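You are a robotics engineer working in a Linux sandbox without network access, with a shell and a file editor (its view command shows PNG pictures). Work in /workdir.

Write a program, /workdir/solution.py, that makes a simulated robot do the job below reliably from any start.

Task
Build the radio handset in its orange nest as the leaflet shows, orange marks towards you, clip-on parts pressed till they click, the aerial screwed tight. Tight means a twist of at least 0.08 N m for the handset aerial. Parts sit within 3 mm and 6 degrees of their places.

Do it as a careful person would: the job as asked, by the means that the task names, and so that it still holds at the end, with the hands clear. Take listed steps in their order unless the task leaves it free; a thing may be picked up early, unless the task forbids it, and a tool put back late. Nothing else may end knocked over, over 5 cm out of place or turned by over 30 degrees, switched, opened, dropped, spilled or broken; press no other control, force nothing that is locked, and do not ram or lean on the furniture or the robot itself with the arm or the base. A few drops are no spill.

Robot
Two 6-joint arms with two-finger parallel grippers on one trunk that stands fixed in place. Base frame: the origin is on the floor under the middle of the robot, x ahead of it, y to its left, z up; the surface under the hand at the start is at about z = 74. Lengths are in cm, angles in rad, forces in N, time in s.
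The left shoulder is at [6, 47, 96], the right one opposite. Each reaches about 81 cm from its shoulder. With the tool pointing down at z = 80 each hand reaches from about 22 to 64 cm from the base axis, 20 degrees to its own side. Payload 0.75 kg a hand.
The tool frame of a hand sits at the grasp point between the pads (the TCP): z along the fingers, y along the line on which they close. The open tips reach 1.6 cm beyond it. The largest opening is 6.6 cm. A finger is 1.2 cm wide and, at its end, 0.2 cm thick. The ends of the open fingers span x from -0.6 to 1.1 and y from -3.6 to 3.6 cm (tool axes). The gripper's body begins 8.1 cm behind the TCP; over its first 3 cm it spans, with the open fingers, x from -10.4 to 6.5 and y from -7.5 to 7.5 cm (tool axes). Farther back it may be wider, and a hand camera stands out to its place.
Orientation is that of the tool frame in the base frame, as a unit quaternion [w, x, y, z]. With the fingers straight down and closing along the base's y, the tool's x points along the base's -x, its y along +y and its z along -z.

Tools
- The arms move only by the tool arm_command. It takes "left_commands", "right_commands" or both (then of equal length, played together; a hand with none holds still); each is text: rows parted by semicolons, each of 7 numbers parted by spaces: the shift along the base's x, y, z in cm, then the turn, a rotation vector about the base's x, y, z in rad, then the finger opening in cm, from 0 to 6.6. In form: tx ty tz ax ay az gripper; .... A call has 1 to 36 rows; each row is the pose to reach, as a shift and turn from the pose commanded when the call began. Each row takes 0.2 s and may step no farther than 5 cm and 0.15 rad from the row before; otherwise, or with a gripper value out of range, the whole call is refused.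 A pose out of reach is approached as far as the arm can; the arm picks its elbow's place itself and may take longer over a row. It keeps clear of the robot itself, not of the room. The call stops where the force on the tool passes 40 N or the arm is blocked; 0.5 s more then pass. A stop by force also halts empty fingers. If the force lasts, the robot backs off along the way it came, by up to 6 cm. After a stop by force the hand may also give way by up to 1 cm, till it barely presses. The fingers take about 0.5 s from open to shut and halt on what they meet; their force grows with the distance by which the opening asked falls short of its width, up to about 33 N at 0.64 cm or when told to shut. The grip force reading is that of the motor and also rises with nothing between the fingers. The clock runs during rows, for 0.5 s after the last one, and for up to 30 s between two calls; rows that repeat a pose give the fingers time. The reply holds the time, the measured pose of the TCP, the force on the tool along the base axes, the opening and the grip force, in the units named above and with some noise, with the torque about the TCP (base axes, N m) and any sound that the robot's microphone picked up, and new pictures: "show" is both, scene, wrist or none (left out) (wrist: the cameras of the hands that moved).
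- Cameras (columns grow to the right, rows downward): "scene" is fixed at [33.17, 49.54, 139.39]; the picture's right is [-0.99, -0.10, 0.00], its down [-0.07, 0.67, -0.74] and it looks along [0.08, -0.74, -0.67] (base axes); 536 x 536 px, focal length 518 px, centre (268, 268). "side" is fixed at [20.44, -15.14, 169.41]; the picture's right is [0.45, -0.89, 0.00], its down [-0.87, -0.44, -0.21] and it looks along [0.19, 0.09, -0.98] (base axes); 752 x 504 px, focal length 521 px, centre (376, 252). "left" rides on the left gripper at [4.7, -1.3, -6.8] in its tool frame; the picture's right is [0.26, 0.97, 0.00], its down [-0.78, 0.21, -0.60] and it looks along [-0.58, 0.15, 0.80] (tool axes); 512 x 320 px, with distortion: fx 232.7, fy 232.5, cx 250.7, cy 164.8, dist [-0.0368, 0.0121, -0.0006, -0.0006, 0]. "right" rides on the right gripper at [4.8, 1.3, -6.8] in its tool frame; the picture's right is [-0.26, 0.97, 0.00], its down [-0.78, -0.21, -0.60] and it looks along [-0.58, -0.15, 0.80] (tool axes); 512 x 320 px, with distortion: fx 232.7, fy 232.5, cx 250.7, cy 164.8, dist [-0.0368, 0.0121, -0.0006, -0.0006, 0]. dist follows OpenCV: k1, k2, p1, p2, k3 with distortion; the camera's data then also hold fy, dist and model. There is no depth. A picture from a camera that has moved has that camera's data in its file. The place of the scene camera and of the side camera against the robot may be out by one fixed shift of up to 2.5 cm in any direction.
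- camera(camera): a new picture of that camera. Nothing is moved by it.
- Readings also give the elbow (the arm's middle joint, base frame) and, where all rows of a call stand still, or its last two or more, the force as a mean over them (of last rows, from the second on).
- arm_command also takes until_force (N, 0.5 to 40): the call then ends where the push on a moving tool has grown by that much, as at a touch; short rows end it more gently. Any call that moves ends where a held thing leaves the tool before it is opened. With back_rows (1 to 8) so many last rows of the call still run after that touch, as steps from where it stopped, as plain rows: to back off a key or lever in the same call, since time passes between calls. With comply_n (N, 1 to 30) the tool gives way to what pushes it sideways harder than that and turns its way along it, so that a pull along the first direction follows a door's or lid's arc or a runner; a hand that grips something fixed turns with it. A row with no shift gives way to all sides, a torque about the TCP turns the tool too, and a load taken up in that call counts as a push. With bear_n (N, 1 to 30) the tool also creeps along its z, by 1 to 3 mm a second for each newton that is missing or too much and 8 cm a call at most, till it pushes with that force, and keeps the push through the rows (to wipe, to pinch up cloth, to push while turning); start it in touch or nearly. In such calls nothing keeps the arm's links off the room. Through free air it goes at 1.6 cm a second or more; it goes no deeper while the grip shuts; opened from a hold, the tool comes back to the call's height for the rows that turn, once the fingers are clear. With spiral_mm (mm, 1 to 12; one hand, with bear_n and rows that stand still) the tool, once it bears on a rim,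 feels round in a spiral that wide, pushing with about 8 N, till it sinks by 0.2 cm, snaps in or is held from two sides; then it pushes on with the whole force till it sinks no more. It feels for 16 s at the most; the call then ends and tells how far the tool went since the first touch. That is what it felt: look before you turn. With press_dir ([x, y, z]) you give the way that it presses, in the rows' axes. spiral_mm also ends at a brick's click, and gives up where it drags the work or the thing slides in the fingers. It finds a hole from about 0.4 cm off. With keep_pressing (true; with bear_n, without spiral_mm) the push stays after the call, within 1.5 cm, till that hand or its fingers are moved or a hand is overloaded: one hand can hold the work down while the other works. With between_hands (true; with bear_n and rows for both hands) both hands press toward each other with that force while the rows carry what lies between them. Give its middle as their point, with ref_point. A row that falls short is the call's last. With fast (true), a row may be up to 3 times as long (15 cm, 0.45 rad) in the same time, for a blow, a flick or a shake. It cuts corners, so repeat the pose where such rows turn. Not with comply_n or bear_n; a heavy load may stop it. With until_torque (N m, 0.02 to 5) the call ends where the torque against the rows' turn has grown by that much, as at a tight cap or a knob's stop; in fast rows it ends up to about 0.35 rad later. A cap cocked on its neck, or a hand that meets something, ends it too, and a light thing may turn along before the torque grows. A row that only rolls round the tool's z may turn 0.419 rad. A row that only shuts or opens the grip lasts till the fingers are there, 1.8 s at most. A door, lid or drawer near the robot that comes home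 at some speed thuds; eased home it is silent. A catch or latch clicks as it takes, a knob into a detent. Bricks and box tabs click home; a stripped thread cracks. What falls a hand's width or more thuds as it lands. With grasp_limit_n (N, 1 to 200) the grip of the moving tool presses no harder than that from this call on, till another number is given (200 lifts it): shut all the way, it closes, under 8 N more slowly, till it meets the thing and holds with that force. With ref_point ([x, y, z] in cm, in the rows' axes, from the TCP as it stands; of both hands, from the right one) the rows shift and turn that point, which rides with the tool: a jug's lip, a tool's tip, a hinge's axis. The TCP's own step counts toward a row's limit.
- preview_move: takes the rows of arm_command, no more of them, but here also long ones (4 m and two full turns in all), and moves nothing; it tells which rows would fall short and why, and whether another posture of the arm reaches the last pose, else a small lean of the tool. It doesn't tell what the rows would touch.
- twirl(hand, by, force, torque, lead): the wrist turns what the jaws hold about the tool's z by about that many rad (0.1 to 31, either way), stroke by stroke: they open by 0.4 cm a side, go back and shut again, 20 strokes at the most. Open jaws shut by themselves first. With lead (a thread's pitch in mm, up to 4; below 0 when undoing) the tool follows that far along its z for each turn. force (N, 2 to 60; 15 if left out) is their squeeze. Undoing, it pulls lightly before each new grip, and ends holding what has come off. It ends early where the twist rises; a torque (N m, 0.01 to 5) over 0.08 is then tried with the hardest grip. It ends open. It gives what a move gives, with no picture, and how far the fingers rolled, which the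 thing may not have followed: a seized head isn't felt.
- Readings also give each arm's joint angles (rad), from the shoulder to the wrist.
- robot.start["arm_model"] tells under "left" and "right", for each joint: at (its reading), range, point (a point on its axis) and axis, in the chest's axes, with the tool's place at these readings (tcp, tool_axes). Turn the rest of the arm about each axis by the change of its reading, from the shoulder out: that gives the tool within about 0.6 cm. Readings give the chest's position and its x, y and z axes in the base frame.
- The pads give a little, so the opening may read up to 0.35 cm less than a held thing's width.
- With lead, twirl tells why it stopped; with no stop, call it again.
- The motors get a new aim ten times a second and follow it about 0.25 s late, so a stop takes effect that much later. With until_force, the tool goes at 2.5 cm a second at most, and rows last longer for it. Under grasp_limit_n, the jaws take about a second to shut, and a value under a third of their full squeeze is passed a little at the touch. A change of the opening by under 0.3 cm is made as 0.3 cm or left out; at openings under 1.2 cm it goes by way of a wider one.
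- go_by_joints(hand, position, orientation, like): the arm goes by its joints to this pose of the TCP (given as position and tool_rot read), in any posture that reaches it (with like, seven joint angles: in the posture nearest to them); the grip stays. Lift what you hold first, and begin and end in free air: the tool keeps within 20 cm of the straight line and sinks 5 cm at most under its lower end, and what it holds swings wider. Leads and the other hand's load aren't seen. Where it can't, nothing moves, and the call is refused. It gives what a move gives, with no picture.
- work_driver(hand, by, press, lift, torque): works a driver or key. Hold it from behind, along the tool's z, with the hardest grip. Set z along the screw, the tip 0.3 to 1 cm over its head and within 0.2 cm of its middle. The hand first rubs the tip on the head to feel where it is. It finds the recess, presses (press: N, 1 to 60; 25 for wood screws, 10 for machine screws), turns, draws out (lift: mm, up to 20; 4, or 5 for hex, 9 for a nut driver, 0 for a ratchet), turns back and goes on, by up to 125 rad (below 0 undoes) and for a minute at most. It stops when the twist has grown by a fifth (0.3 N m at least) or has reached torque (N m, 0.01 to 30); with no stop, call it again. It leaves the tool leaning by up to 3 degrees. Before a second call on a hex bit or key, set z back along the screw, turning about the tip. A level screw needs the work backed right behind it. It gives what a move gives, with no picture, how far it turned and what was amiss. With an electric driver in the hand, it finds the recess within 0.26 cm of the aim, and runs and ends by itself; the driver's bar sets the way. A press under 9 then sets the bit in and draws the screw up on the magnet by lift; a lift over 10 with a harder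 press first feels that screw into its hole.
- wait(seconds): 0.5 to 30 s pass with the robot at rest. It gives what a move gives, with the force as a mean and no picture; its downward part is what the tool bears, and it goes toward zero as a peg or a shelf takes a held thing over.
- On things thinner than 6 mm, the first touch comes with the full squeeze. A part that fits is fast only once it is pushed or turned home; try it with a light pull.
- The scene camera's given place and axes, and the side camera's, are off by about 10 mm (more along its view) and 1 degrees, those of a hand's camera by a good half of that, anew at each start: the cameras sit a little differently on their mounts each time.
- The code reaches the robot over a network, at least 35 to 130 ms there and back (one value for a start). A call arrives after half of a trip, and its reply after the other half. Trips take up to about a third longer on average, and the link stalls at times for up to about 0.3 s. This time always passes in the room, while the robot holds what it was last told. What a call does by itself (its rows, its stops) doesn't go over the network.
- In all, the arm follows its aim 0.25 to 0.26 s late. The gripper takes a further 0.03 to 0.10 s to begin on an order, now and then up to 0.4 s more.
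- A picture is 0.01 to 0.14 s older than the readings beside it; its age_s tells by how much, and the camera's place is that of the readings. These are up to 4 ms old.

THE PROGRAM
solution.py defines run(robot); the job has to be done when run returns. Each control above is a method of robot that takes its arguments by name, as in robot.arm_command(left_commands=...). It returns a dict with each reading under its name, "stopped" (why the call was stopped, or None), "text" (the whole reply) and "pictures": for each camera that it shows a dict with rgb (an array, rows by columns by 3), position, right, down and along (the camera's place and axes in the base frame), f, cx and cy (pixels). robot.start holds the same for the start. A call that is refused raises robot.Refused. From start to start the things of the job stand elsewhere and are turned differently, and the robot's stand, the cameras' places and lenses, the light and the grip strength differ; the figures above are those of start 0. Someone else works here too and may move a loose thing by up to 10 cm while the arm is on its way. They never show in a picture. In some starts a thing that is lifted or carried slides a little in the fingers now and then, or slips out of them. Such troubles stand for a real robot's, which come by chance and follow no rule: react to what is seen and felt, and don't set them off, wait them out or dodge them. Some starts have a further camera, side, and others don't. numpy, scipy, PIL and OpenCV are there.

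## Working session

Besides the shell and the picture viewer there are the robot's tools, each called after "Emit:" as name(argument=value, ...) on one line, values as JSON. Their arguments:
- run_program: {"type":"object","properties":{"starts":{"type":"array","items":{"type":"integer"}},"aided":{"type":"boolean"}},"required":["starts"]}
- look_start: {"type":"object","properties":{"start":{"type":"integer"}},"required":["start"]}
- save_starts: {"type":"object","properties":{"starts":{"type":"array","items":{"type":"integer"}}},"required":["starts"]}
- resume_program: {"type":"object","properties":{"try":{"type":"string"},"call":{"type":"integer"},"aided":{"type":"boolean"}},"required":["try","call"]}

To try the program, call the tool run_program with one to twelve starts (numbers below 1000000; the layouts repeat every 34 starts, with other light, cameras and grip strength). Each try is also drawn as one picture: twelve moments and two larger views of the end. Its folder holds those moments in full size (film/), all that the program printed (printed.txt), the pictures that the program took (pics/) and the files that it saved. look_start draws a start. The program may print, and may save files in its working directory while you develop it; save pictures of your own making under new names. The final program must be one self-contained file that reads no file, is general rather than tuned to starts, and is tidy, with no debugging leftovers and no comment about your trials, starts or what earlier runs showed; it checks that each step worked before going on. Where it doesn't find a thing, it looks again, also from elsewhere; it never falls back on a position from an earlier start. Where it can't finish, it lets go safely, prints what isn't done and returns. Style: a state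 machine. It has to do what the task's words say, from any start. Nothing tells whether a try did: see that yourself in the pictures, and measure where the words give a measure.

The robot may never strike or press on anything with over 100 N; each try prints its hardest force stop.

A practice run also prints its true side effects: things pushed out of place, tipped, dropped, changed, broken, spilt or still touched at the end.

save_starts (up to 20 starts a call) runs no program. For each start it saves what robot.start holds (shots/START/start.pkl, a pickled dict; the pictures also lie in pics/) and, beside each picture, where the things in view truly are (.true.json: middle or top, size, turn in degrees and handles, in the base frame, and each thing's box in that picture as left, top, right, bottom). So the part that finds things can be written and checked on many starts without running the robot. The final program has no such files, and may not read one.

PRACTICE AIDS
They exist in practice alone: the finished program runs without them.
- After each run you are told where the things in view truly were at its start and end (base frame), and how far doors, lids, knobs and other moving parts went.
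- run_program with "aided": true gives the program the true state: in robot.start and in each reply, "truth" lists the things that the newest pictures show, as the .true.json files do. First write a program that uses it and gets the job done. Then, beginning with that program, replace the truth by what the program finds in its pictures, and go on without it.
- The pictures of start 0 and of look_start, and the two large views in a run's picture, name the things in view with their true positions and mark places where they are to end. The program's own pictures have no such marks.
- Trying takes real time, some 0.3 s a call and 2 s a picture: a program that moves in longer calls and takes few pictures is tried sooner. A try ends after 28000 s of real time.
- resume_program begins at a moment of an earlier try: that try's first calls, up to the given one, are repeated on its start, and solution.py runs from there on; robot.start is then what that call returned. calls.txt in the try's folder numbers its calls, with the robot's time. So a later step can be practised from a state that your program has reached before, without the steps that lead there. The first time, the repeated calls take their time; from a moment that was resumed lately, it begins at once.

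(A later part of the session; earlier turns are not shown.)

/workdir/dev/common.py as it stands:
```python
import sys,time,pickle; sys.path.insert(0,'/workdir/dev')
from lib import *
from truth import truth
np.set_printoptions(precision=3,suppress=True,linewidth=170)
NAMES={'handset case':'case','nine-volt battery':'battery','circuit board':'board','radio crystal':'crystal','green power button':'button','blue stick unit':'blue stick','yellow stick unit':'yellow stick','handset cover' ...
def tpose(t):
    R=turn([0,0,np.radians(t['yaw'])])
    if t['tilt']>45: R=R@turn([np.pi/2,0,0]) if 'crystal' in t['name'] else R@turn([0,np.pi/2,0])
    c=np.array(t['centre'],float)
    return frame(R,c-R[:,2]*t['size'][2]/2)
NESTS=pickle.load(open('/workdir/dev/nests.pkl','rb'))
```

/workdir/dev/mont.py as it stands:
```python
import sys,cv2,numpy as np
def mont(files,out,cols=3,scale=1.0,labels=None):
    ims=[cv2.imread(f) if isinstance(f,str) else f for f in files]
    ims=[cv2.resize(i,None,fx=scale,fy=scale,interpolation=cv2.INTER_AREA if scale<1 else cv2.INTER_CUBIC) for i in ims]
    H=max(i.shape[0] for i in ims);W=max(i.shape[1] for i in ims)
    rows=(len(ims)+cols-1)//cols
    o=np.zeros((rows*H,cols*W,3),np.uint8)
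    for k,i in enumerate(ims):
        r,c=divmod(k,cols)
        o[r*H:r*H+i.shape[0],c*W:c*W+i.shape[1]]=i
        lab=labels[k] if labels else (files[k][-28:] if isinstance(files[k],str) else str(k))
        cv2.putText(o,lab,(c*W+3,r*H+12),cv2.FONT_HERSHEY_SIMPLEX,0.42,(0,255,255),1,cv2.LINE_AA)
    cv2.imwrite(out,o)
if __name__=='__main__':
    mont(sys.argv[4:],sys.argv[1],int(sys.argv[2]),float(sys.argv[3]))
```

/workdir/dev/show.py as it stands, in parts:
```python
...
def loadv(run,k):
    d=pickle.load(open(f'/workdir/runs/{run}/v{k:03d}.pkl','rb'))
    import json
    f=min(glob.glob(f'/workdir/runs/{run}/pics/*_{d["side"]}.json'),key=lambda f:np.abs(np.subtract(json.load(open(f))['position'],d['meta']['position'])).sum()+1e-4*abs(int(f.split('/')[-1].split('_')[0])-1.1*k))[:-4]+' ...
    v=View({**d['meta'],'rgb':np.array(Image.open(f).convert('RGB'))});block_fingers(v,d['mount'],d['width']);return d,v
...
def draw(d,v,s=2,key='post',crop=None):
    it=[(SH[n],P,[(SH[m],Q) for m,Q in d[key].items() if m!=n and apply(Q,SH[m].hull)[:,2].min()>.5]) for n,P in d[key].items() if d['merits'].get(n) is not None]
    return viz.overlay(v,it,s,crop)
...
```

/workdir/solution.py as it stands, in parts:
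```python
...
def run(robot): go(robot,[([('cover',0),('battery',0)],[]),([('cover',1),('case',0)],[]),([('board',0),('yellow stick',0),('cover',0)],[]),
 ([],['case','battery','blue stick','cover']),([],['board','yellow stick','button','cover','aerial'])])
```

Emit:
run_program(starts=[170,175,181,188,194], aided=true)

```text
start 170: the program ran to its end; ended at 1203 s after 364 calls; force stops 0; side effects: none; picture: runs/069_start170/film.png
truly, at the start (base frame, cm): handset case middle [30.7, 0.3, 74.8], turned 110.0 degrees; nine-volt battery middle [33.4, -27.4, 74.8], turned -62.0 degrees; circuit board middle [47.2, 9.4, 74.8], turned -2.0 degrees; radio crystal middle [36.9, -21.5, 74.4], turned -35.0 degrees; green power button middle [49.6, -1.3, 74.6], turned 178.0 degrees; blue stick unit middle [40.7, -6.4, 75.3], turned 171.0 degrees; yellow stick unit middle [32.5, -19.4, 75.3], turned 66.0 degrees; handset cover middle [48.4, -31.8, 76.0], turned -82.0 degrees; handset aerial middle [55.6, -26.6, 78.5], turned -104.0 degrees; red lamp lens middle [32.8, -9.7, 74.7], turned 89.0 degrees; blue thumb cap middle [40.2, -26.5, 74.7], turned 28.0 degrees; yellow thumb cap middle [39.3, -16.6, 74.7], turned -17.0 degrees; new white gear middle [40.2, 25.5, 75.1], turned -90.0 degrees; green gear middle [47.2, 35.9, 76.2], turned -90.0 degrees; handset leaflet middle [74.0, -10.7, 87.3], turned -97.0 degrees
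truly, at the end (base frame, cm): handset case middle [46.8, -13.1, 75.4], turned -90.0 degrees; nine-volt battery middle [46.8, -13.1, 75.8], turned -90.0 degrees; circuit board middle [46.8, -13.1, 76.6], turned -90.0 degrees; radio crystal middle [47.9, -13.1, 77.7], turned 90.0 degrees; green power button middle [45.5, -14.2, 78.3], turned 133.0 degrees; blue stick unit middle [46.8, -8.9, 78.6], turned 180.0 degrees; yellow stick unit middle [46.7, -17.3, 78.6], turned 90.0 degrees; handset cover middle [46.8, -13.1, 77.8], turned -90.0 degrees; handset aerial middle [48.3, -13.1, 83.5], turned -153.0 degrees; red lamp lens middle [45.4, -11.8, 79.7], turned 31.0 degrees; blue thumb cap middle [46.8, -8.9, 80.3], turned -149.0 degrees; yellow thumb cap middle [46.7, -17.3, 80.3], turned 58.0 degrees; gearbox case middle [47.2, 42.0, 77.6], turned -90.0 degrees; new white gear middle [40.2, 25.5, 75.1], turned -90.0 degrees; green cell middle [43.5, -76.2, 76.1], turned -50.0 degrees
Setback in INSERT: dropped for a test
Setback in INSERT: dropped for a test
Setback in INSERT: dropped for a test
Setback in INSERT: dropped for a test
The handset is built.

start 175: the program ran to its end; ended at 1317 s after 333 calls; force stops 0; side effects: none; picture: runs/069_start175/film.png
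truly, at the start (base frame, cm): handset case middle [47.5, -20.2, 74.8], turned 109.0 degrees; nine-volt battery middle [59.0, 15.0, 74.8], turned -46.0 degrees; circuit board middle [37.0, 35.0, 74.8], turned 81.0 degrees; radio crystal middle [34.9, 12.1, 74.4], turned 34.0 degrees; green power button middle [49.5, 25.4, 74.6], turned -120.0 degrees; blue stick unit middle [34.4, 0.7, 75.3], turned -43.0 degrees; yellow stick unit middle [42.1, -5.0, 75.3], turned 57.0 degrees; handset cover middle [62.1, 3.6, 76.0], turned 95.0 degrees; handset aerial middle [57.2, -19.8, 78.5], turned -61.0 degrees; red lamp lens middle [52.7, 18.0, 74.7], turned 141.0 degrees; blue thumb cap middle [56.1, -11.1, 74.7], turned 170.0 degrees; yellow thumb cap middle [62.2, -22.8, 74.7], turned 6.0 degrees; new white gear middle [45.2, 40.5, 75.1], turned -90.0 degrees; green gear middle [52.2, 50.9, 76.2], turned -90.0 degrees; red thumb nut middle [52.2, 57.0, 80.3], turned -90.0 degrees; orange gear middle [52.2, 54.2, 75.9], turned -90.0 degrees
truly, at the end (base frame, cm): handset case middle [51.7, 2.1, 75.4], turned -90.0 degrees; nine-volt battery middle [51.7, 2.1, 75.8], turned -90.0 degrees; circuit board middle [51.7, 2.1, 76.6], turned -90.0 degrees; radio crystal middle [52.8, 2.1, 77.7], turned 90.0 degrees; green power button middle [50.4, 1.0, 78.3], turned 98.0 degrees; blue stick unit middle [51.7, 6.3, 78.6], turned 90.0 degrees; yellow stick unit middle [51.7, -2.1, 78.6], turned -90.0 degrees; handset cover middle [51.7, 2.1, 77.8], turned -90.0 degrees; handset aerial middle [57.2, -19.8, 78.5], turned -61.0 degrees; red lamp lens middle [52.7, 18.0, 74.7], turned 141.0 degrees; blue thumb cap middle [56.1, -11.1, 74.7], turned 170.0 degrees; yellow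 thumb cap middle [62.2, -22.8, 74.7], turned 6.0 degrees; handset leaflet middle [81.9, -1.6, 87.3], turned -87.0 degrees; green cell middle [48.5, -61.2, 76.1], turned -50.0 degrees; new white gear middle [45.2, 40.5, 75.1], turned -90.0 degrees; green cell middle [54.7, -61.2, 76.1], turned 30.0 degrees
Setback in VERIFY: the battery is not home

start 181: the program ran to its end; ended at 1187 s after 138 calls; force stops 0; side effects: none; picture: runs/069_start181/film.png
truly, at the start (base frame, cm): handset case middle [36.3, -9.1, 74.8], turned 81.0 degrees; nine-volt battery middle [28.0, -7.4, 74.8], turned -117.0 degrees; circuit board middle [47.7, 12.0, 74.8], turned 6.0 degrees; radio crystal middle [40.6, -28.5, 74.4], turned -2.0 degrees; green power button middle [31.4, -23.9, 74.6], turned -136.0 degrees; blue stick unit middle [34.0, -29.8, 75.3], turned -137.0 degrees; yellow stick unit middle [42.7, -22.4, 75.3], turned -169.0 degrees; handset cover middle [58.8, -8.3, 76.0], turned -95.0 degrees; handset aerial middle [60.4, -19.8, 78.5], turned -62.0 degrees; red lamp lens middle [35.8, 6.1, 74.7], turned -97.0 degrees; blue thumb cap middle [39.3, 1.8, 74.7], turned -18.0 degrees; yellow thumb cap middle [29.4, -28.4, 74.7], turned -91.0 degrees; new white gear middle [40.2, 30.5, 75.1], turned -90.0 degrees
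truly, at the end (base frame, cm): handset case middle [36.3, -9.1, 74.8], turned 81.0 degrees; nine-volt battery middle [28.0, -7.4, 74.8], turned -117.0 degrees; circuit board middle [35.9, 20.8, 74.8], turned 179.0 degrees; radio crystal middle [40.6, -28.5, 74.4], turned -2.0 degrees; green power button middle [31.4, -23.9, 74.6], turned -136.0 degrees; blue stick unit middle [32.9, -30.3, 75.0], turned -140.0 degrees; yellow stick unit middle [44.6, -22.2, 75.0], turned -150.0 degrees; handset cover middle [35.8, -31.1, 76.9], turned -91.0 degrees; handset aerial middle [60.4, -19.8, 78.5], turned -62.0 degrees; red lamp lens middle [35.8, 6.1, 74.7], turned -97.0 degrees; blue thumb cap middle [39.3, 1.8, 74.7], turned -18.0 degrees; yellow thumb cap middle [29.4, -28.4, 74.7], turned -91.0 degrees; green gear middle [47.2, 40.9, 76.2], turned -90.0 degrees; orange gear middle [47.2, 44.2, 75.9], turned -90.0 degrees; red thumb nut middle [47.2, 47.0, 80.3], turned -90.0 degrees; clear bridge middle [47.2, 47.0, 79.1], turned -90.0 degrees
The blue stick is not where it was thought to be.

start 188: the program ran to its end; ended at 1181 s after 328 calls; force stops 0; side effects: none; picture: runs/069_start188/film.png
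truly, at the start (base frame, cm): handset case middle [29.6, 1.4, 74.8], turned -91.0 degrees; nine-volt battery middle [43.1, -16.9, 74.8], turned -136.0 degrees; circuit board middle [42.2, 17.6, 74.8], turned -3.0 degrees; radio crystal middle [31.0, -24.0, 74.4], turned 177.0 degrees; green power button middle [32.3, 12.8, 74.6], turned 139.0 degrees; blue stick unit middle [47.4, 7.6, 75.3], turned -106.0 degrees; yellow stick unit middle [42.9, -23.9, 75.3], turned -4.0 degrees; handset cover middle [57.6, -2.8, 76.0], turned -106.0 degrees; handset aerial middle [47.7, -22.9, 78.5], turned -56.0 degrees; red lamp lens middle [36.3, 26.7, 74.7], turned 126.0 degrees; blue thumb cap middle [33.1, -16.8, 74.7], turned -126.0 degrees; yellow thumb cap middle [53.9, -14.3, 74.7], turned -57.0 degrees; new white gear middle [40.2, 35.5, 75.1], turned -90.0 degrees; handset leaflet middle [77.8, -5.2, 87.3], turned -79.0 degrees
truly, at the end (base frame, cm): handset case middle [46.7, -2.9, 75.4], turned -90.0 degrees; nine-volt battery middle [46.6, -2.9, 75.8], turned -90.0 degrees; circuit board middle [46.7, -2.9, 76.6], turned -90.0 degrees; radio crystal middle [47.8, -2.9, 77.7], turned 89.0 degrees; green power button middle [45.4, -4.0, 78.3], turned 161.0 degrees; blue stick unit middle [46.7, 1.3, 78.6], turned 90.0 degrees; yellow stick unit middle [46.7, -7.1, 78.6], turned 180.0 degrees; handset cover middle [64.7, -3.8, 75.8], turned -78.0 degrees; handset aerial middle [47.7, -22.9, 78.5], turned -56.0 degrees; red lamp lens middle [36.3, 26.7, 74.7], turned 126.0 degrees; blue thumb cap middle [33.1, -16.8, 74.7], turned -126.0 degrees; yellow thumb cap middle [53.9, -14.3, 74.7], turned -57.0 degrees; red thumb nut middle [47.2, 52.0, 80.3], turned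 -90.0 degrees; clear bridge middle [47.2, 52.0, 79.1], turned -90.0 degrees; new white gear middle [40.2, 35.5, 75.1], turned -90.0 degrees; green gear middle [47.2, 45.9, 76.2], turned -90.0 degrees
Setback in INSERT: dropped for a test
Setback in INSERT: the case does not go in
Setback in INSERT: dropped for a test
Setback in INSERT: dropped for a test
Setback in INSERT: dropped for a test
Not fitted: cover, aerial, lens, blue cap, yellow cap.

start 194: the program ran to its end; ended at 1331 s after 215 calls; force stops 0; side effects: none; picture: runs/069_start194/film.png
truly, at the start (base frame, cm): handset case middle [30.9, 17.7, 74.8], turned 73.0 degrees; nine-volt battery middle [30.1, -30.4, 74.8], turned 45.0 degrees; circuit board middle [33.8, -8.8, 74.8], turned 61.0 degrees; radio crystal middle [45.8, -22.1, 74.4], turned 112.0 degrees; green power button middle [33.6, -18.6, 74.6], turned 109.0 degrees; blue stick unit middle [40.6, -30.1, 75.3], turned 22.0 degrees; yellow stick unit middle [33.7, -38.7, 75.3], turned 96.0 degrees; handset cover middle [57.0, -10.2, 76.0], turned -93.0 degrees; handset aerial middle [63.1, -25.3, 78.5], turned -105.0 degrees; red lamp lens middle [40.9, -21.1, 74.7], turned -111.0 degrees; blue thumb cap middle [42.1, -25.5, 74.7], turned -62.0 degrees; yellow thumb cap middle [41.6, -35.1, 74.7], turned 121.0 degrees; new white gear middle [40.2, 30.5, 75.1], turned -90.0 degrees
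truly, at the end (base frame, cm): handset case middle [46.7, -8.0, 75.4], turned -90.0 degrees; nine-volt battery middle [46.6, -7.9, 75.8], turned -90.0 degrees; circuit board middle [46.7, -8.0, 76.6], turned -90.0 degrees; radio crystal middle [46.1, -22.5, 74.4], turned 107.0 degrees; green power button middle [33.6, -18.6, 74.6], turned 109.0 degrees; blue stick unit middle [40.6, -30.1, 75.3], turned 22.0 degrees; yellow stick unit middle [33.7, -38.7, 75.3], turned 96.0 degrees; handset cover middle [45.0, -20.1, 76.0], turned -19.0 degrees; handset aerial middle [63.1, -25.3, 78.5], turned -105.0 degrees; red lamp lens middle [40.9, -21.3, 74.7], turned -110.0 degrees; blue thumb cap middle [42.1, -25.5, 74.7], turned -62.0 degrees; yellow thumb cap middle [41.6, -35.1, 74.7], turned 121.0 degrees; red thumb nut middle [47.2, 47.0, 80.3], turned -90.0 degrees; clear bridge middle [47.2, 47.0, 79.1], turned -90.0 degrees; blue gear middle [47.2, 47.0, 76.8], turned -90.0 degrees; green gear middle [47.2, 40.9, 76.2], turned -90.0 degrees
The crystal is not where it was thought to be.
The crystal is not where it was thought to be.
The crystal is not where it was thought to be.
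The crystal is not where it was thought to be.
Not fitted: crystal, button, blue stick, yellow stick, cover, aerial, lens, blue cap, yellow cap.
```

```bash
cd /workdir && python3 dev/sm.py 069 | cut -c1-260; for s in 170 175 181 188 194; do grep -h scenario runs/069_start$s/notes.txt; done; grep -v '\[v\|   see' runs/069_start188/notes.txt | tail -50 | cut -c1-200
```

```text
069_start170 t 1194 cpu 421 ca:1/1 ba:1/1 bo:3/3S cr:1/1 bu:1/1 blst:1/1 yest:2/1S co:2/1S ae:4/1S@20.3 le:1/1 blca:1/1 yeca:1/1
     c67 DROP board [43. -7.8 83.1]
     c67 INSERT: dropped for a test
     c140 DROP yellow stick [ 44.9 -17.1 86.1]
     c140 INSERT: dropped for a test
     c182 DROP cover [ 49.3 -27.5 87. ]
     c182 INSERT: dropped for a test
     c211 DROP aerial [ 52.6 -18.6 87.3]
     c211 INSERT: dropped for a test
     c362 The handset is built.
069_start175 t 1317 cpu 624 co:2/1 ba:4/2 !![-0.1, 0.4, 0.0] yaw 90 tilt 0 ca:2/1S bo:1/1 cr:2/9T bu:1/1 blst:2/1 yest:2/1
     c20 the cover is not where it was
     c24 the fingers did not close on the cover
     c69 there is no room to take the battery so
     c70 there is no room to take the battery so
     c146 VERIFY: the battery is not home
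069_start181 t 1058 cpu 1299 bo:0/0 yest:0/0 co:0/0 blst:0/0 ca:0/0S
     c41 the yellow stick is not where it was
     c125 The blue stick is not where it was thought to be.
069_start188 t 1171 cpu 480 ca:3/22S ba:3/1S bo:1/1 cr:5/1 bu:1/2 blst:4/1S yest:2/1 co:1/0S
     c28 DROP case [42. -1.9 79.8]
     c28 INSERT: dropped for a test
     c38 INSERT: the case does not go in
     c112 DROP battery [ 44.2 -14.3 83.8]
     c112 INSERT: dropped for a test
     c237 DROP blue stick [44. 4.8 82.3]
     c237 INSERT: dropped for a test
     c317 DROP cover [52.1 -3.2 87.1]
     c317 INSERT: dropped for a test
     c327 Not fitted: cover, aerial, lens, blue cap, yellow cap.
069_start194 t 1322 cpu 775 co:1/0 ca:1/1S ba:1/1 bo:1/1 cr:0/0SSSSSS
     c141 The crystal is not where it was thought to be.
     c170 The crystal is not where it was thought to be.
     c175 The crystal is not where it was thought to be.
     c211 The crystal is not where it was thought to be.
     c214 Not fitted: crystal, button, blue stick, yellow stick, cover, aerial, lens,
   scenario 4 [] ['board', 'yellow stick', 'button', 'cover', 'aerial']
   scenario 0 [('cover', 0), ('battery', 0)] []
   scenario 2 [('board', 0), ('yellow stick', 0), ('cover', 0)] []
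   scenario 3 [] ['case', 'battery', 'blue stick', 'cover']
   scenario 1 [('cover', 1), ('case', 0)] []
== INSERT yellow stick call 300 t 1063 cpu 420
   vantage [0.  0.  1.3]
   peck [0. 0.] [-0.03  0.03  0.17] [-0.02  0.01 -0.  ] [3.  3.9 6.3] False 2.47
   press 16 [-0.01 -0.   -0.03] [ 3.1  5.2 15.4] False
   HEARD snap
   press 22 [ 0.   -0.   -0.16] [ 5.9  7.3 21.2] True
== RELEASE yellow stick call 307 t 1081 cpu 423
   seated off [-0.   -0.   -0.   -0.   -0.02 -0.01]
== VERIFY yellow stick call 310 t 1085 cpu 425
>> The yellow stick is fitted.
   truth [46.7, -7.1, 78.6] 180.0 0
== LOCATE cover call 310 t 1085 cpu 425
   inspect cover 0.79 0.78 0.31 [-0.01  0.    0.    0.01 -0.06 -0.03]
== PLAN cover call 311 t 1090 cpu 428
   plan cover [('right', 2.9, 30)]
== PICK cover call 311 t 1090 cpu 428
   miss [ 0.03 -0.11 -0.04]
   width 5.64 of 5.8 miss [ 0.11  0.06 -0.03] 9.5
== INSERT cover call 317 t 1112 cpu 433
>> DROP cover [52.1 -3.2 87.1]
>> Setback in INSERT: dropped for a test
== RECOVER cover call 320 t 1118 cpu 433
== SEARCH cover call 320 t 1118 cpu 433
   find cover 0.74 0.32 [65.1 -4.1 75.7]
== LOCATE cover call 321 t 1120 cpu 453
   inspect cover 0.81 0.75 0.34 [ 0.03 -0.03 -0.    0.05  0.02  0.13]
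== PLAN cover call 322 t 1143 cpu 457
   plan cover []
== LOCATE cover call 322 t 1143 cpu 459
   inspect cover 0.82 0.74 0.41 [ 0.01 -0.02 -0.01  0.05 -0.01  0.07]
== PLAN cover call 323 t 1149 cpu 461
   plan cover []
== LOCATE cover call 323 t 1149 cpu 463
   inspect cover 0.83 0.74 0.29 [ 0.01 -0.02 -0.01  0.04 -0.01  0.05]
== PLAN cover call 324 t 1154 cpu 465
   plan cover []
== LOCATE cover call 324 t 1154 cpu 467
   inspect cover 0.82 0.74 0.28 [ 0.01 -0.02 -0.01  0.03 -0.01  0.04]
== PLAN cover call 325 t 1159 cpu 469
   plan cover []
== LOCATE cover call 325 t 1159 cpu 471
   inspect cover 0.84 0.75 0.2 [ 0.   -0.01 -0.    0.04 -0.02  0.05]
== PLAN cover call 326 t 1165 cpu 473
   plan cover []
== LOCATE cover call 326 t 1165 cpu 475
   inspect cover 0.84 0.74 0.28 [ 0.   -0.01 -0.    0.02 -0.01  0.04]
== PLAN cover call 327 t 1171 cpu 478
   plan cover []
== FINISH cover call 327 t 1171 cpu 480
>> Not fitted: cover, aerial, lens, blue cap, yellow cap.
```

```bash
cd /workdir && grep -v '\[v\|   see\|   miss\|   width' runs/069_start194/notes.txt | cut -c1-170 | tail -n +14 | head -120; echo ------; grep -v '\[v\|   see\|   miss\|   width' runs/069_start181/notes.txt | cut -c1-170 | tail -n +14
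```

```text
   find crystal 0.59 0.6 [ 46.1 -22.2  74.9]
   vs truth case ? battery [0.4 0.  0.6] board [ 0.3 -0.2  0.5] crystal [ 0.3 -0.1  0.6] button [ 0.4 -0.1  0.6] blue stick [ 0.3 -0.2  0.6] yellow stick [ 0.3 -0.1  0.6]
== FLIP cover call 21 t 96 cpu 69
   inspect cover 0.73 0.77 0.31 [ 0.07  0.01 -0.    0.09  0.03 -0.21]
   plan [('right', 3.9, 52, array([1., 0., 0.])), ('right', 4.5, -38, array([0., 1., 0.]))]
   flipped [32.7, -24.0, 81.0] 70.0 90 [ 32.8 -24.2  81.5]
== FLIP cover call 33 t 192 cpu 123
   plan [('right', 4.5, -38, array([0., 1., 0.]))]
   flipped [34.3, 15.2, 76.3] -89.0 165 [34.1 16.4 77.4]
== FLIP case call 43 t 224 cpu 134
   find case 0.18 0.03 [35.7 10.7 75.5]
== FLIP case call 56 t 295 cpu 166
   find case 0.49 0.14 [31.1 18.2 75. ]
   inspect case 0.61 0.38 0.11 [-0.03 -0.01 -0.   -0.18 -0.05  0.  ]
   inspect case 0.68 0.51 0.25 [-0.02 -0.01  0.   -0.14 -0.11  0.04]
   plan [('left', inf, 0, array([1., 0., 0.]))]
== SEARCH case call 71 t 398 cpu 237
   find case 0.39 0.18 [31.1 18.  74.9]
   find case 0.37 0.13 [31.2 17.9 75. ]
   find cover 0.68 0.21 [34.6 15.3 76.2]
   find case 0.49 0.23 [31.5 18.2 75. ]
== LOCATE case call 84 t 516 cpu 356
   inspect case 0.63 0.55 0.4 [-0.05  0.04 -0.   -0.19 -0.39  0.16]
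== PLAN case call 85 t 552 cpu 367
   plan cover [('left', 3.3, 52), ('right', 3.4, 38)]
== LOCATE cover call 85 t 552 cpu 411
   inspect cover 0.52 0.62 0.22 [-0.07 -0.06 -0.03  0.18  0.1  -0.43]
== PLAN case call 86 t 584 cpu 414
   plan cover [('left', 3.3, 52), ('right', 3.4, 38)]
== PICK cover call 86 t 584 cpu 451
== LAY cover call 92 t 634 cpu 454
== PLAN case call 98 t 654 cpu 460
   plan case [('left', 4.3, 30)]
== PICK case call 98 t 654 cpu 461
== INSERT case call 103 t 670 cpu 463
   vantage [0.  0.  0.2]
   peck [0. 0.] [ 0.07 -0.07  0.17] [ 0.02 -0.03  0.02] [-6.9  6.1 10.1] False 5.71
== RELEASE case call 107 t 687 cpu 468
   seated off [ 0.    0.01 -0.01 -0.    0.01  0.1 ]
== VERIFY case call 110 t 691 cpu 471
   sits 0.45 0.23 True
>> The case is fitted.
   truth [46.7, -8.0, 75.4] -90.0 0
== LOCATE cover call 110 t 691 cpu 472
   inspect cover 0.15 0.69 0.28 [ 0.12 -1.61 -0.3  -3.07  0.96 11.82]
== LOCATE battery call 111 t 698 cpu 503
   inspect battery 0.81 0.85 0.42 [-0.01  0.02 -0.   -0.1  -0.01  0.15]
== PLAN battery call 113 t 736 cpu 505
   plan battery [('right', 0.5, 8)]
== PICK battery call 113 t 736 cpu 507
== INSERT battery call 118 t 747 cpu 509
   vantage [0.  0.  0.1]
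   peck [0. 0.] [-0.11 -0.13 -0.  ] [-0.1  -0.12 -0.03] [0.7 0.4 9.3] False 2.49
== RELEASE battery call 122 t 762 cpu 513
   seated off [ 0.   -0.02  0.01 -0.08 -0.03  0.08]
== VERIFY battery call 125 t 765 cpu 514
   sits 0.9 0.42 True
>> The battery is fitted.
   truth [46.6, -7.9, 75.8] -90.0 0
== LOCATE cover call 125 t 765 cpu 514
   inspect cover 0.31 0.73 0.19 [ 0.06 -0.05 -0.06 -0.15  0.46 -0.28]
== LOCATE board call 126 t 771 cpu 547
   inspect board 0.73 0.69 0.51 [ 0.03  0.01 -0.    0.03  0.09  0.02]
== PLAN board call 127 t 803 cpu 550
   plan board [('right', 0.8, 8)]
== PICK board call 127 t 803 cpu 550
== INSERT board call 132 t 818 cpu 555
   vantage [ 4.  -0.   0.4]
   peck [0. 0.] [-0.03 -0.04  0.19] [-0.05 -0.06  0.14] [-3.4 -3.7  7. ] False 4.49
   press 16 [-0.05 -0.05  0.1 ] [ 4.4  3.5 15.6] False
   HEARD snap
   press 22 [-0.   -0.03  0.02] [ 8.   6.2 22.8] True
== RELEASE board call 138 t 841 cpu 563
   seated off [-0.   -0.   -0.    0.01  0.01  0.07]
== VERIFY board call 141 t 846 cpu 566
>> The board is fitted.
   truth [46.7, -8.0, 76.6] -90.0 0
== LOCATE crystal call 141 t 846 cpu 566
   inspect crystal 0.0 0.0 0.0 [0. 0. 0. 0. 0. 0.]
>> The crystal is not where it was thought to be.
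== SEARCH crystal call 142 t 852 cpu 570
   find crystal 0.14 0.01 [ 39.1 -21.1  74.7]
   find crystal 0.26 0.42 [ 51.  -17.9  74.3]
   find crystal 0.2 0.09 [70.8 13.4 74.5]
== SEARCH crystal call 154 t 917 cpu 599
   find crystal 0.17 0.47 [ 41.3 -29.4  74.7]
   find crystal 0.21 0.0 [ 42.6 -24.5  74.9]
   at seat 0.45
   find crystal 0.13 0.18 [47.8 -8.2 77.5]
   find crystal 0.3 0.05 [ 63.5 -27.   74.8]
== LOCATE crystal call 170 t 1014 cpu 644
   inspect crystal 0.39 0.47 0.23 [-1.49 -0.61 -0.61  0.48 -0.52  0.65]
   inspect crystal 0.3 0.3 0.06 [-1.36 -0.94 -0.94  0.08 -0.23  1.07]
   inspect crystal 0.53 0.38 0.09 [-0.    0.07 -0.    0.85 -0.01  0.14]
>> The crystal is not where it was thought to be.
== SEARCH crystal call 174 t 1050 cpu 654
   find crystal 0.44 0.08 [ 64.1 -26.5  74.7]
== LOCATE crystal call 175 t 1057 cpu 657
   inspect crystal 0.39 0.36 0.09 [-1.52 -0.47 -0.47 -0.15 -0.21  1.  ]
   inspect crystal 0.24 0.36 0.09 [-0.   -0.04 -0.    0.74  0.04 -0.43]
   inspect crystal 0.0 0.29 0.02 [-1.34 -0.97 -0.95  0.02 -0.11  0.7 ]
>> The crystal is not where it was thought to be.
== SEARCH crystal call 178 t 1080 cpu 669
   find crystal 0.16 0.01 [ 67.1 -21.4  74.6]
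   find crystal 0.25 0.02 [ 68.  -21.8  74.9]
   at seat 0.39
   find crystal 0.15 0.0 [49.1 -8.6 77.6]
   find crystal 0.23 0.01 [ 66.8 -21.6  74.9]
== SEARCH crystal call 193 t 1177 cpu 710
   find crystal 0.22 0.04 [ 66.8 -21.   74.9]
   find crystal 0.16 0.05 [ 66.9 -21.4  74.8]
   at seat 0.46
   find crystal 0.11 0.06 [ 49.  -11.6  77.7]
   find crystal 0.22 0.04 [69.4 10.9 74.7]
== SEARCH crystal call 209 t 1281 cpu 762
   find crystal 0.32 0.08 [ 63.5 -26.2  74.6]
== LOCATE crystal call 211 t 1301 cpu 765
   inspect crystal 0.0 0.32 0.01 [ 0.    0.   -0.22 -1.16  0.13 -0.27]
   inspect crystal 0.35 0.4 0.08 [ 0.51 -1.93 -1.93 -0.03 -0.91  0.07]
   inspect crystal 0.46 0.38 0.05 [ 0.5  -1.94 -1.94  0.02 -0.9   0.14]
------
   find crystal 0.67 0.61 [ 40.6 -28.9  74.9]
   vs truth case [ 0.  -0.5  0.4] battery [-0.1 -0.4  0.5] board [-0.  -0.3  0.5] crystal [ 0.  -0.4  0.5] button [ 0.2 -0.5  0.5] blue stick [ 0.3 -0.4  0.5] yellow stic
== FLIP board call 20 t 90 cpu 85
   inspect board 0.66 0.61 0.44 [-0.01 -0.    0.   -0.2   0.21 -0.07]
   plan [('left', 4.2, -60, array([-1.,  0.,  0.])), ('left', 5.5, -38, array([ 0.,  0., -1.]))]
   flipped [32.7, 2.7, 80.4] 31.0 90 [32.7  2.8 80.8]
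== FLIP board call 31 t 178 cpu 122
   plan [('left', 5.5, -38, array([ 0.,  0., -1.]))]
   flipped [35.9, 20.8, 74.8] 179.0 180 [35.6 20.9 75.1]
== FLIP yellow stick call 41 t 212 cpu 132
   inspect yellow stick 0.73 0.8 0.67 [ 0.02 -0.01 -0.01 -0.12 -0.17 -0.05]
   plan [('right', 0.6, -14, array([ 0. ,  0.9, -0.5]))]
>>  the yellow stick is not where it was
== FLIP yellow stick call 45 t 239 cpu 142
   inspect yellow stick 0.01 0.02 0.01 [ 0.   -3.03  0.01 -0.59 -0.05  2.91]
== FLIP yellow stick call 46 t 241 cpu 144
   find yellow stick 0.61 0.38 [ 33.9 -19.7  75. ]
   inspect yellow stick 0.33 0.82 0.66 [-0.47  0.03  0.02 -0.01 -0.36  0.35]
   plan [('right', 0.6, -14, array([ 0. ,  0.9, -0.5]))]
   flipped [44.6, -22.2, 75.0] -150.0 120 [ 44.4 -22.2  75.1]
== FLIP cover call 58 t 279 cpu 162
   inspect cover 0.82 0.79 0.34 [-0.   -0.    0.   -0.07  0.08 -0.06]
   plan [('right', 15.1, 52, array([1., 0., 0.])), ('right', 3.3, -37, array([ 0. ,  0.2, -1. ]))]
   flipped [35.8, -31.1, 76.9] -91.0 133 [ 37.6 -23.1  81.1]
== FLIP cover call 69 t 341 cpu 219
   inspect cover 0.14 0.12 0.05 [ 3.08  0.02 -0.01 -0.03 -0.02  4.11]
== FLIP cover call 70 t 347 cpu 226
   find cover 0.37 0.11 [ 36.5 -31.3  76. ]
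   find cover 0.36 0.06 [36.8 -9.8 76.3]
   find cover 0.33 0.09 [ 67.3 -13.5  78. ]
== FLIP cover call 82 t 472 cpu 506
   find cover 0.3 0.0 [ 38.7 -40.7  76. ]
   find cover 0.35 0.08 [ 36.  -31.4  76.3]
   find cover 0.34 0.02 [73.3 -1.2 76.6]
== FLIP cover call 95 t 626 cpu 716
   find cover 0.27 0.01 [ 38.6 -40.2  75.9]
   find cover 0.33 0.02 [ 36.  -31.4  76.3]
   find cover 0.34 0.01 [ 35.5 -31.2  76.2]
== FLIP cover call 108 t 775 cpu 952
   find cover 0.26 0.01 [ 37.8 -30.7  75.8]
   find cover 0.28 0.01 [ 42.3 -39.7  75.4]
   find cover 0.43 0.17 [ 68.8 -18.7  78.1]
   inspect cover 0.51 0.6 0.03 [-0.12  3.11  0.08 -3.26  0.89  3.97]
   inspect cover 0.33 0.36 0.02 [-0.16  3.11  0.07 -2.34  1.01  3.98]
   inspect cover 0.38 0.37 0.09 [-0.07 -0.04  0.09 -4.17 -0.51  2.49]
== LOCATE blue stick call 125 t 1025 cpu 1296
   inspect blue stick 0.09 0.07 0.04 [-0.    0.02 -0.    0.74 -0.04 -0.8 ]
>> The blue stick is not where it was thought to be.
== SEARCH case call 126 t 1058 cpu 1299
   find board 0.65 0.32 [35.6 20.8 74.8]
   find blue stick 0.0 0.0 [0.  0.  1.5]
   find blue stick 0.11 0.06 [ 32.6 -29.5  75. ]
   find yellow stick 0.46 0.19 [ 44.5 -22.1  74.8]
   find cover 0.41 0.11 [ 73.8 -11.5  76.2]
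   find cover 0.4 0.06 [ 73.8 -11.5  76.2]
   find cover 0.41 0.01 [ 36.8 -31.3  75.7]
   find blue stick 0.24 0.18 [ 72.2 -14.   75.2]
```

```bash
cd /workdir && grep -n -A22 '== PICK cover call 86' runs/069_start194/notes.txt | cut -c1-200; grep -A22 'FLIP cover call 58' runs/069_start181/notes.txt | cut -c1-200; grep -E 'plan|flipped|FLIP' runs/069_start175/notes.txt | cut -c1-170; cd dev; ls ../runs/069_start194/v0[89]*.pkl ../runs/069_start181/v06*.pkl | xargs -n1 basename | tr '\n' ' '
```

```text
172:== PICK cover call 86 t 584 cpu 451
173-   [v088]
174-   see cover:0.40 case:0.57 | [0. 0. 0. 0. 0. 0.]
175-   miss [-0.06  0.03 -0.02]
176-   width 5.68 of 5.8 miss [-0.    0.1   0.01] 9.1
177-   [v092]
178-   see cover:0.43 | [-0.02 -0.02 -0.01  0.01  0.13 -0.62]
179-== LAY cover call 92 t 634 cpu 454
180-   [v094]
181-   see board:0.80 nest:0.75 battery:0.96 cover:0.42 button:0.92 | [-0.    0.   -0.    0.01  0.02  0.04]
182-   miss [-0.04  0.02 -0.05]
183-   [v098]
184-   see nest:0.68 board:0.80 yellow stick:0.83 battery:0.82 cover:0.66 button:0.83 blue stick:0.97 | [-0.08 -0.   -0.   -0.05 -0.46 -0.1 ]
185-== PLAN case call 98 t 654 cpu 460
186-   plan case [('left', 4.3, 30)]
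187-== PICK case call 98 t 654 cpu 461
188-   [v099]
189-   see case:0.80 | [-0.   -0.    0.02  0.05 -0.01  0.  ]
190-   miss [-0.06 -0.09 -0.14]
191-   width 5.71 of 5.8 miss [-0.05 -0.06 -0.17] 28.8
192-   [v103]
193-   see case:0.75 | [-0.02 -0.02  0.    0.06 -0.01  0.  ]
194-== INSERT case call 103 t 670 cpu 463
== FLIP cover call 58 t 279 cpu 162
   [v059]
   see nest:0.77 cover:0.82 aerial:0.74 case:0.91 | [-0.   -0.   -0.   -0.04  0.03 -0.02]
   inspect cover 0.82 0.79 0.34 [-0.   -0.    0.   -0.07  0.08 -0.06]
   plan [('right', 15.1, 52, array([1., 0., 0.])), ('right', 3.3, -37, array([ 0. ,  0.2, -1. ]))]
   [v060]
   see cover:0.83 nest:0.56 | [-0.  0. -0.  0. -0.  0.]
   miss [0.03 0.01 0.03]
   width 0.41 of 0.3999999999999999 miss [0.04 0.04 0.04] 29.1
   [v064]
   see cover:0.16 | [0. 0. 0. 0. 0. 0.]
   [v065]
   see nest:0.71 case:0.70 yellow cap:0.54 cover:0.21 | [0. 0. 0. 0. 0. 0.]
   miss [ 0.02 -0.06 -0.22]
   [v069]
   see nest:0.66 case:0.69 crystal:0.82 yellow cap:0.64 yellow stick:0.80 cover:0.14 blue stick:0.08 | [0. 0. 0. 0. 0. 0.]
   flipped [35.8, -31.1, 76.9] -91.0 133 [ 37.6 -23.1  81.1]
== FLIP cover call 69 t 341 cpu 219
   [v070]
   see nest:0.83 case:0.62 yellow stick:0.82 cover:0.14 blue stick:0.13 | [0. 0. 0. 0. 0. 0.]
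   inspect cover 0.14 0.12 0.05 [ 3.08  0.02 -0.01 -0.03 -0.02  4.11]
== FLIP cover call 70 t 347 cpu 226
   [v071]
== FLIP cover call 20 t 94 cpu 75
   plan [('left', 11.0, -45, array([1., 0., 0.])), ('left', 3.2, -37, array([ 0. ,  0.2, -1. ]))]
== FLIP cover call 24 t 170 cpu 127
   plan [('right', 16.1, 45, array([1., 0., 0.])), ('right', 3.2, -37, array([ 0. ,  0.2, -1. ]))]
== FLIP cover call 33 t 223 cpu 178
   plan [('right', 13.5, 53, array([-1.,  0.,  0.])), ('right', 3.1, -37, array([ 0. ,  0.2, -1. ]))]
   flipped [37.4, -18.6, 81.0] 126.0 90 [ 37.3 -18.8  81.1]
== FLIP cover call 46 t 285 cpu 220
   plan [('right', 3.1, -37, array([ 0. ,  0.2, -1. ]))]
   flipped [37.5, -15.9, 75.8] -76.0 171 [ 37.2 -16.1  75.8]
== FLIP battery call 56 t 326 cpu 235
   plan [('left', 0.8, 15, array([0., 0., 1.]))]
   flipped [38.6, 16.0, 74.8] 134.0 0 [38.1 16.2 74.8]
== FLIP battery call 69 t 384 cpu 258
   plan [('left', 9.6, 45, array([1., 0., 0.])), ('left', 4.6, 38, array([ 0.,  0., -1.]))]
== FLIP battery call 70 t 406 cpu 274
   plan [('left', 9.8, 45, array([1., 0., 0.])), ('left', 4.6, 38, array([ 0.,  0., -1.]))]
== FLIP battery call 73 t 434 cpu 291
   plan [('left', 10.0, -53, array([1., 0., 0.])), ('left', 4.6, 38, array([ 0.,  0., -1.]))]
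   flipped [38.6, 15.7, 76.4] -135.0 90 [38.3 16.  76.2]
== FLIP battery call 83 t 479 cpu 313
   plan [('left', 4.6, 38, array([ 0.,  0., -1.]))]
   flipped [39.0, 23.9, 74.8] 0.0 180 [38.5 24.1 74.6]
   plan case [('right', 1.7, -15), ('left', 2.3, 22)]
   plan case [('left', 2.3, 23)]
   plan battery [('left', 6.3, 45), ('right', 5.1, 37)]
   plan battery [('right', 5.1, 37)]
   plan battery [('left', 1.4, 22), ('left', 1.8, 23)]
   plan battery [('left', 1.8, 23)]
   plan board [('left', 2.1, 23)]
   plan crystal [('left', 14.4, -52)]
   plan crystal [('left', 8.7, 45)]
   plan button [('left', 6.0, 45)]
   plan blue stick [('left', 0.3, 0), ('left', 4.6, 45)]
   plan blue stick [('left', 4.6, 45)]
   plan yellow stick [('right', 0.5, 0), ('right', 4.7, 45)]
   plan yellow stick [('right', 4.7, 45)]
   plan cover [('right', 3.3, 53), ('left', 3.4, 38)]
   plan cover [('left', 3.5, 38)]
v060.pkl v064.pkl v065.pkl v069.pkl v081.pkl v082.pkl v083.pkl v084.pkl v085.pkl v086.pkl v088.pkl v092.pkl v094.pkl v098.pkl v099.pkl 
```

```bash
cd /workdir/dev && export OPENBLAS_NUM_THREADS=1 && cat > q1.py <<'E'
from show import *
ims=[];L=[]
for run,ks in(('069_start194',range(92,100)),('069_start181',range(63,71)),('069_start188',[321,322,324])):
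    import os
    for k in ks:
        if os.path.exists(f'/workdir/runs/{run}/v{k:03d}.pkl'):
            d,v=loadv(run,k);ims.append(draw(d,v,1));L.append(run[-3:]+':%d'%k)
mont(ims[:12],'/workdir/tmp/a.png',3,labels=L[:12])
E
python3 q1.py
```

```text
(no output)
```

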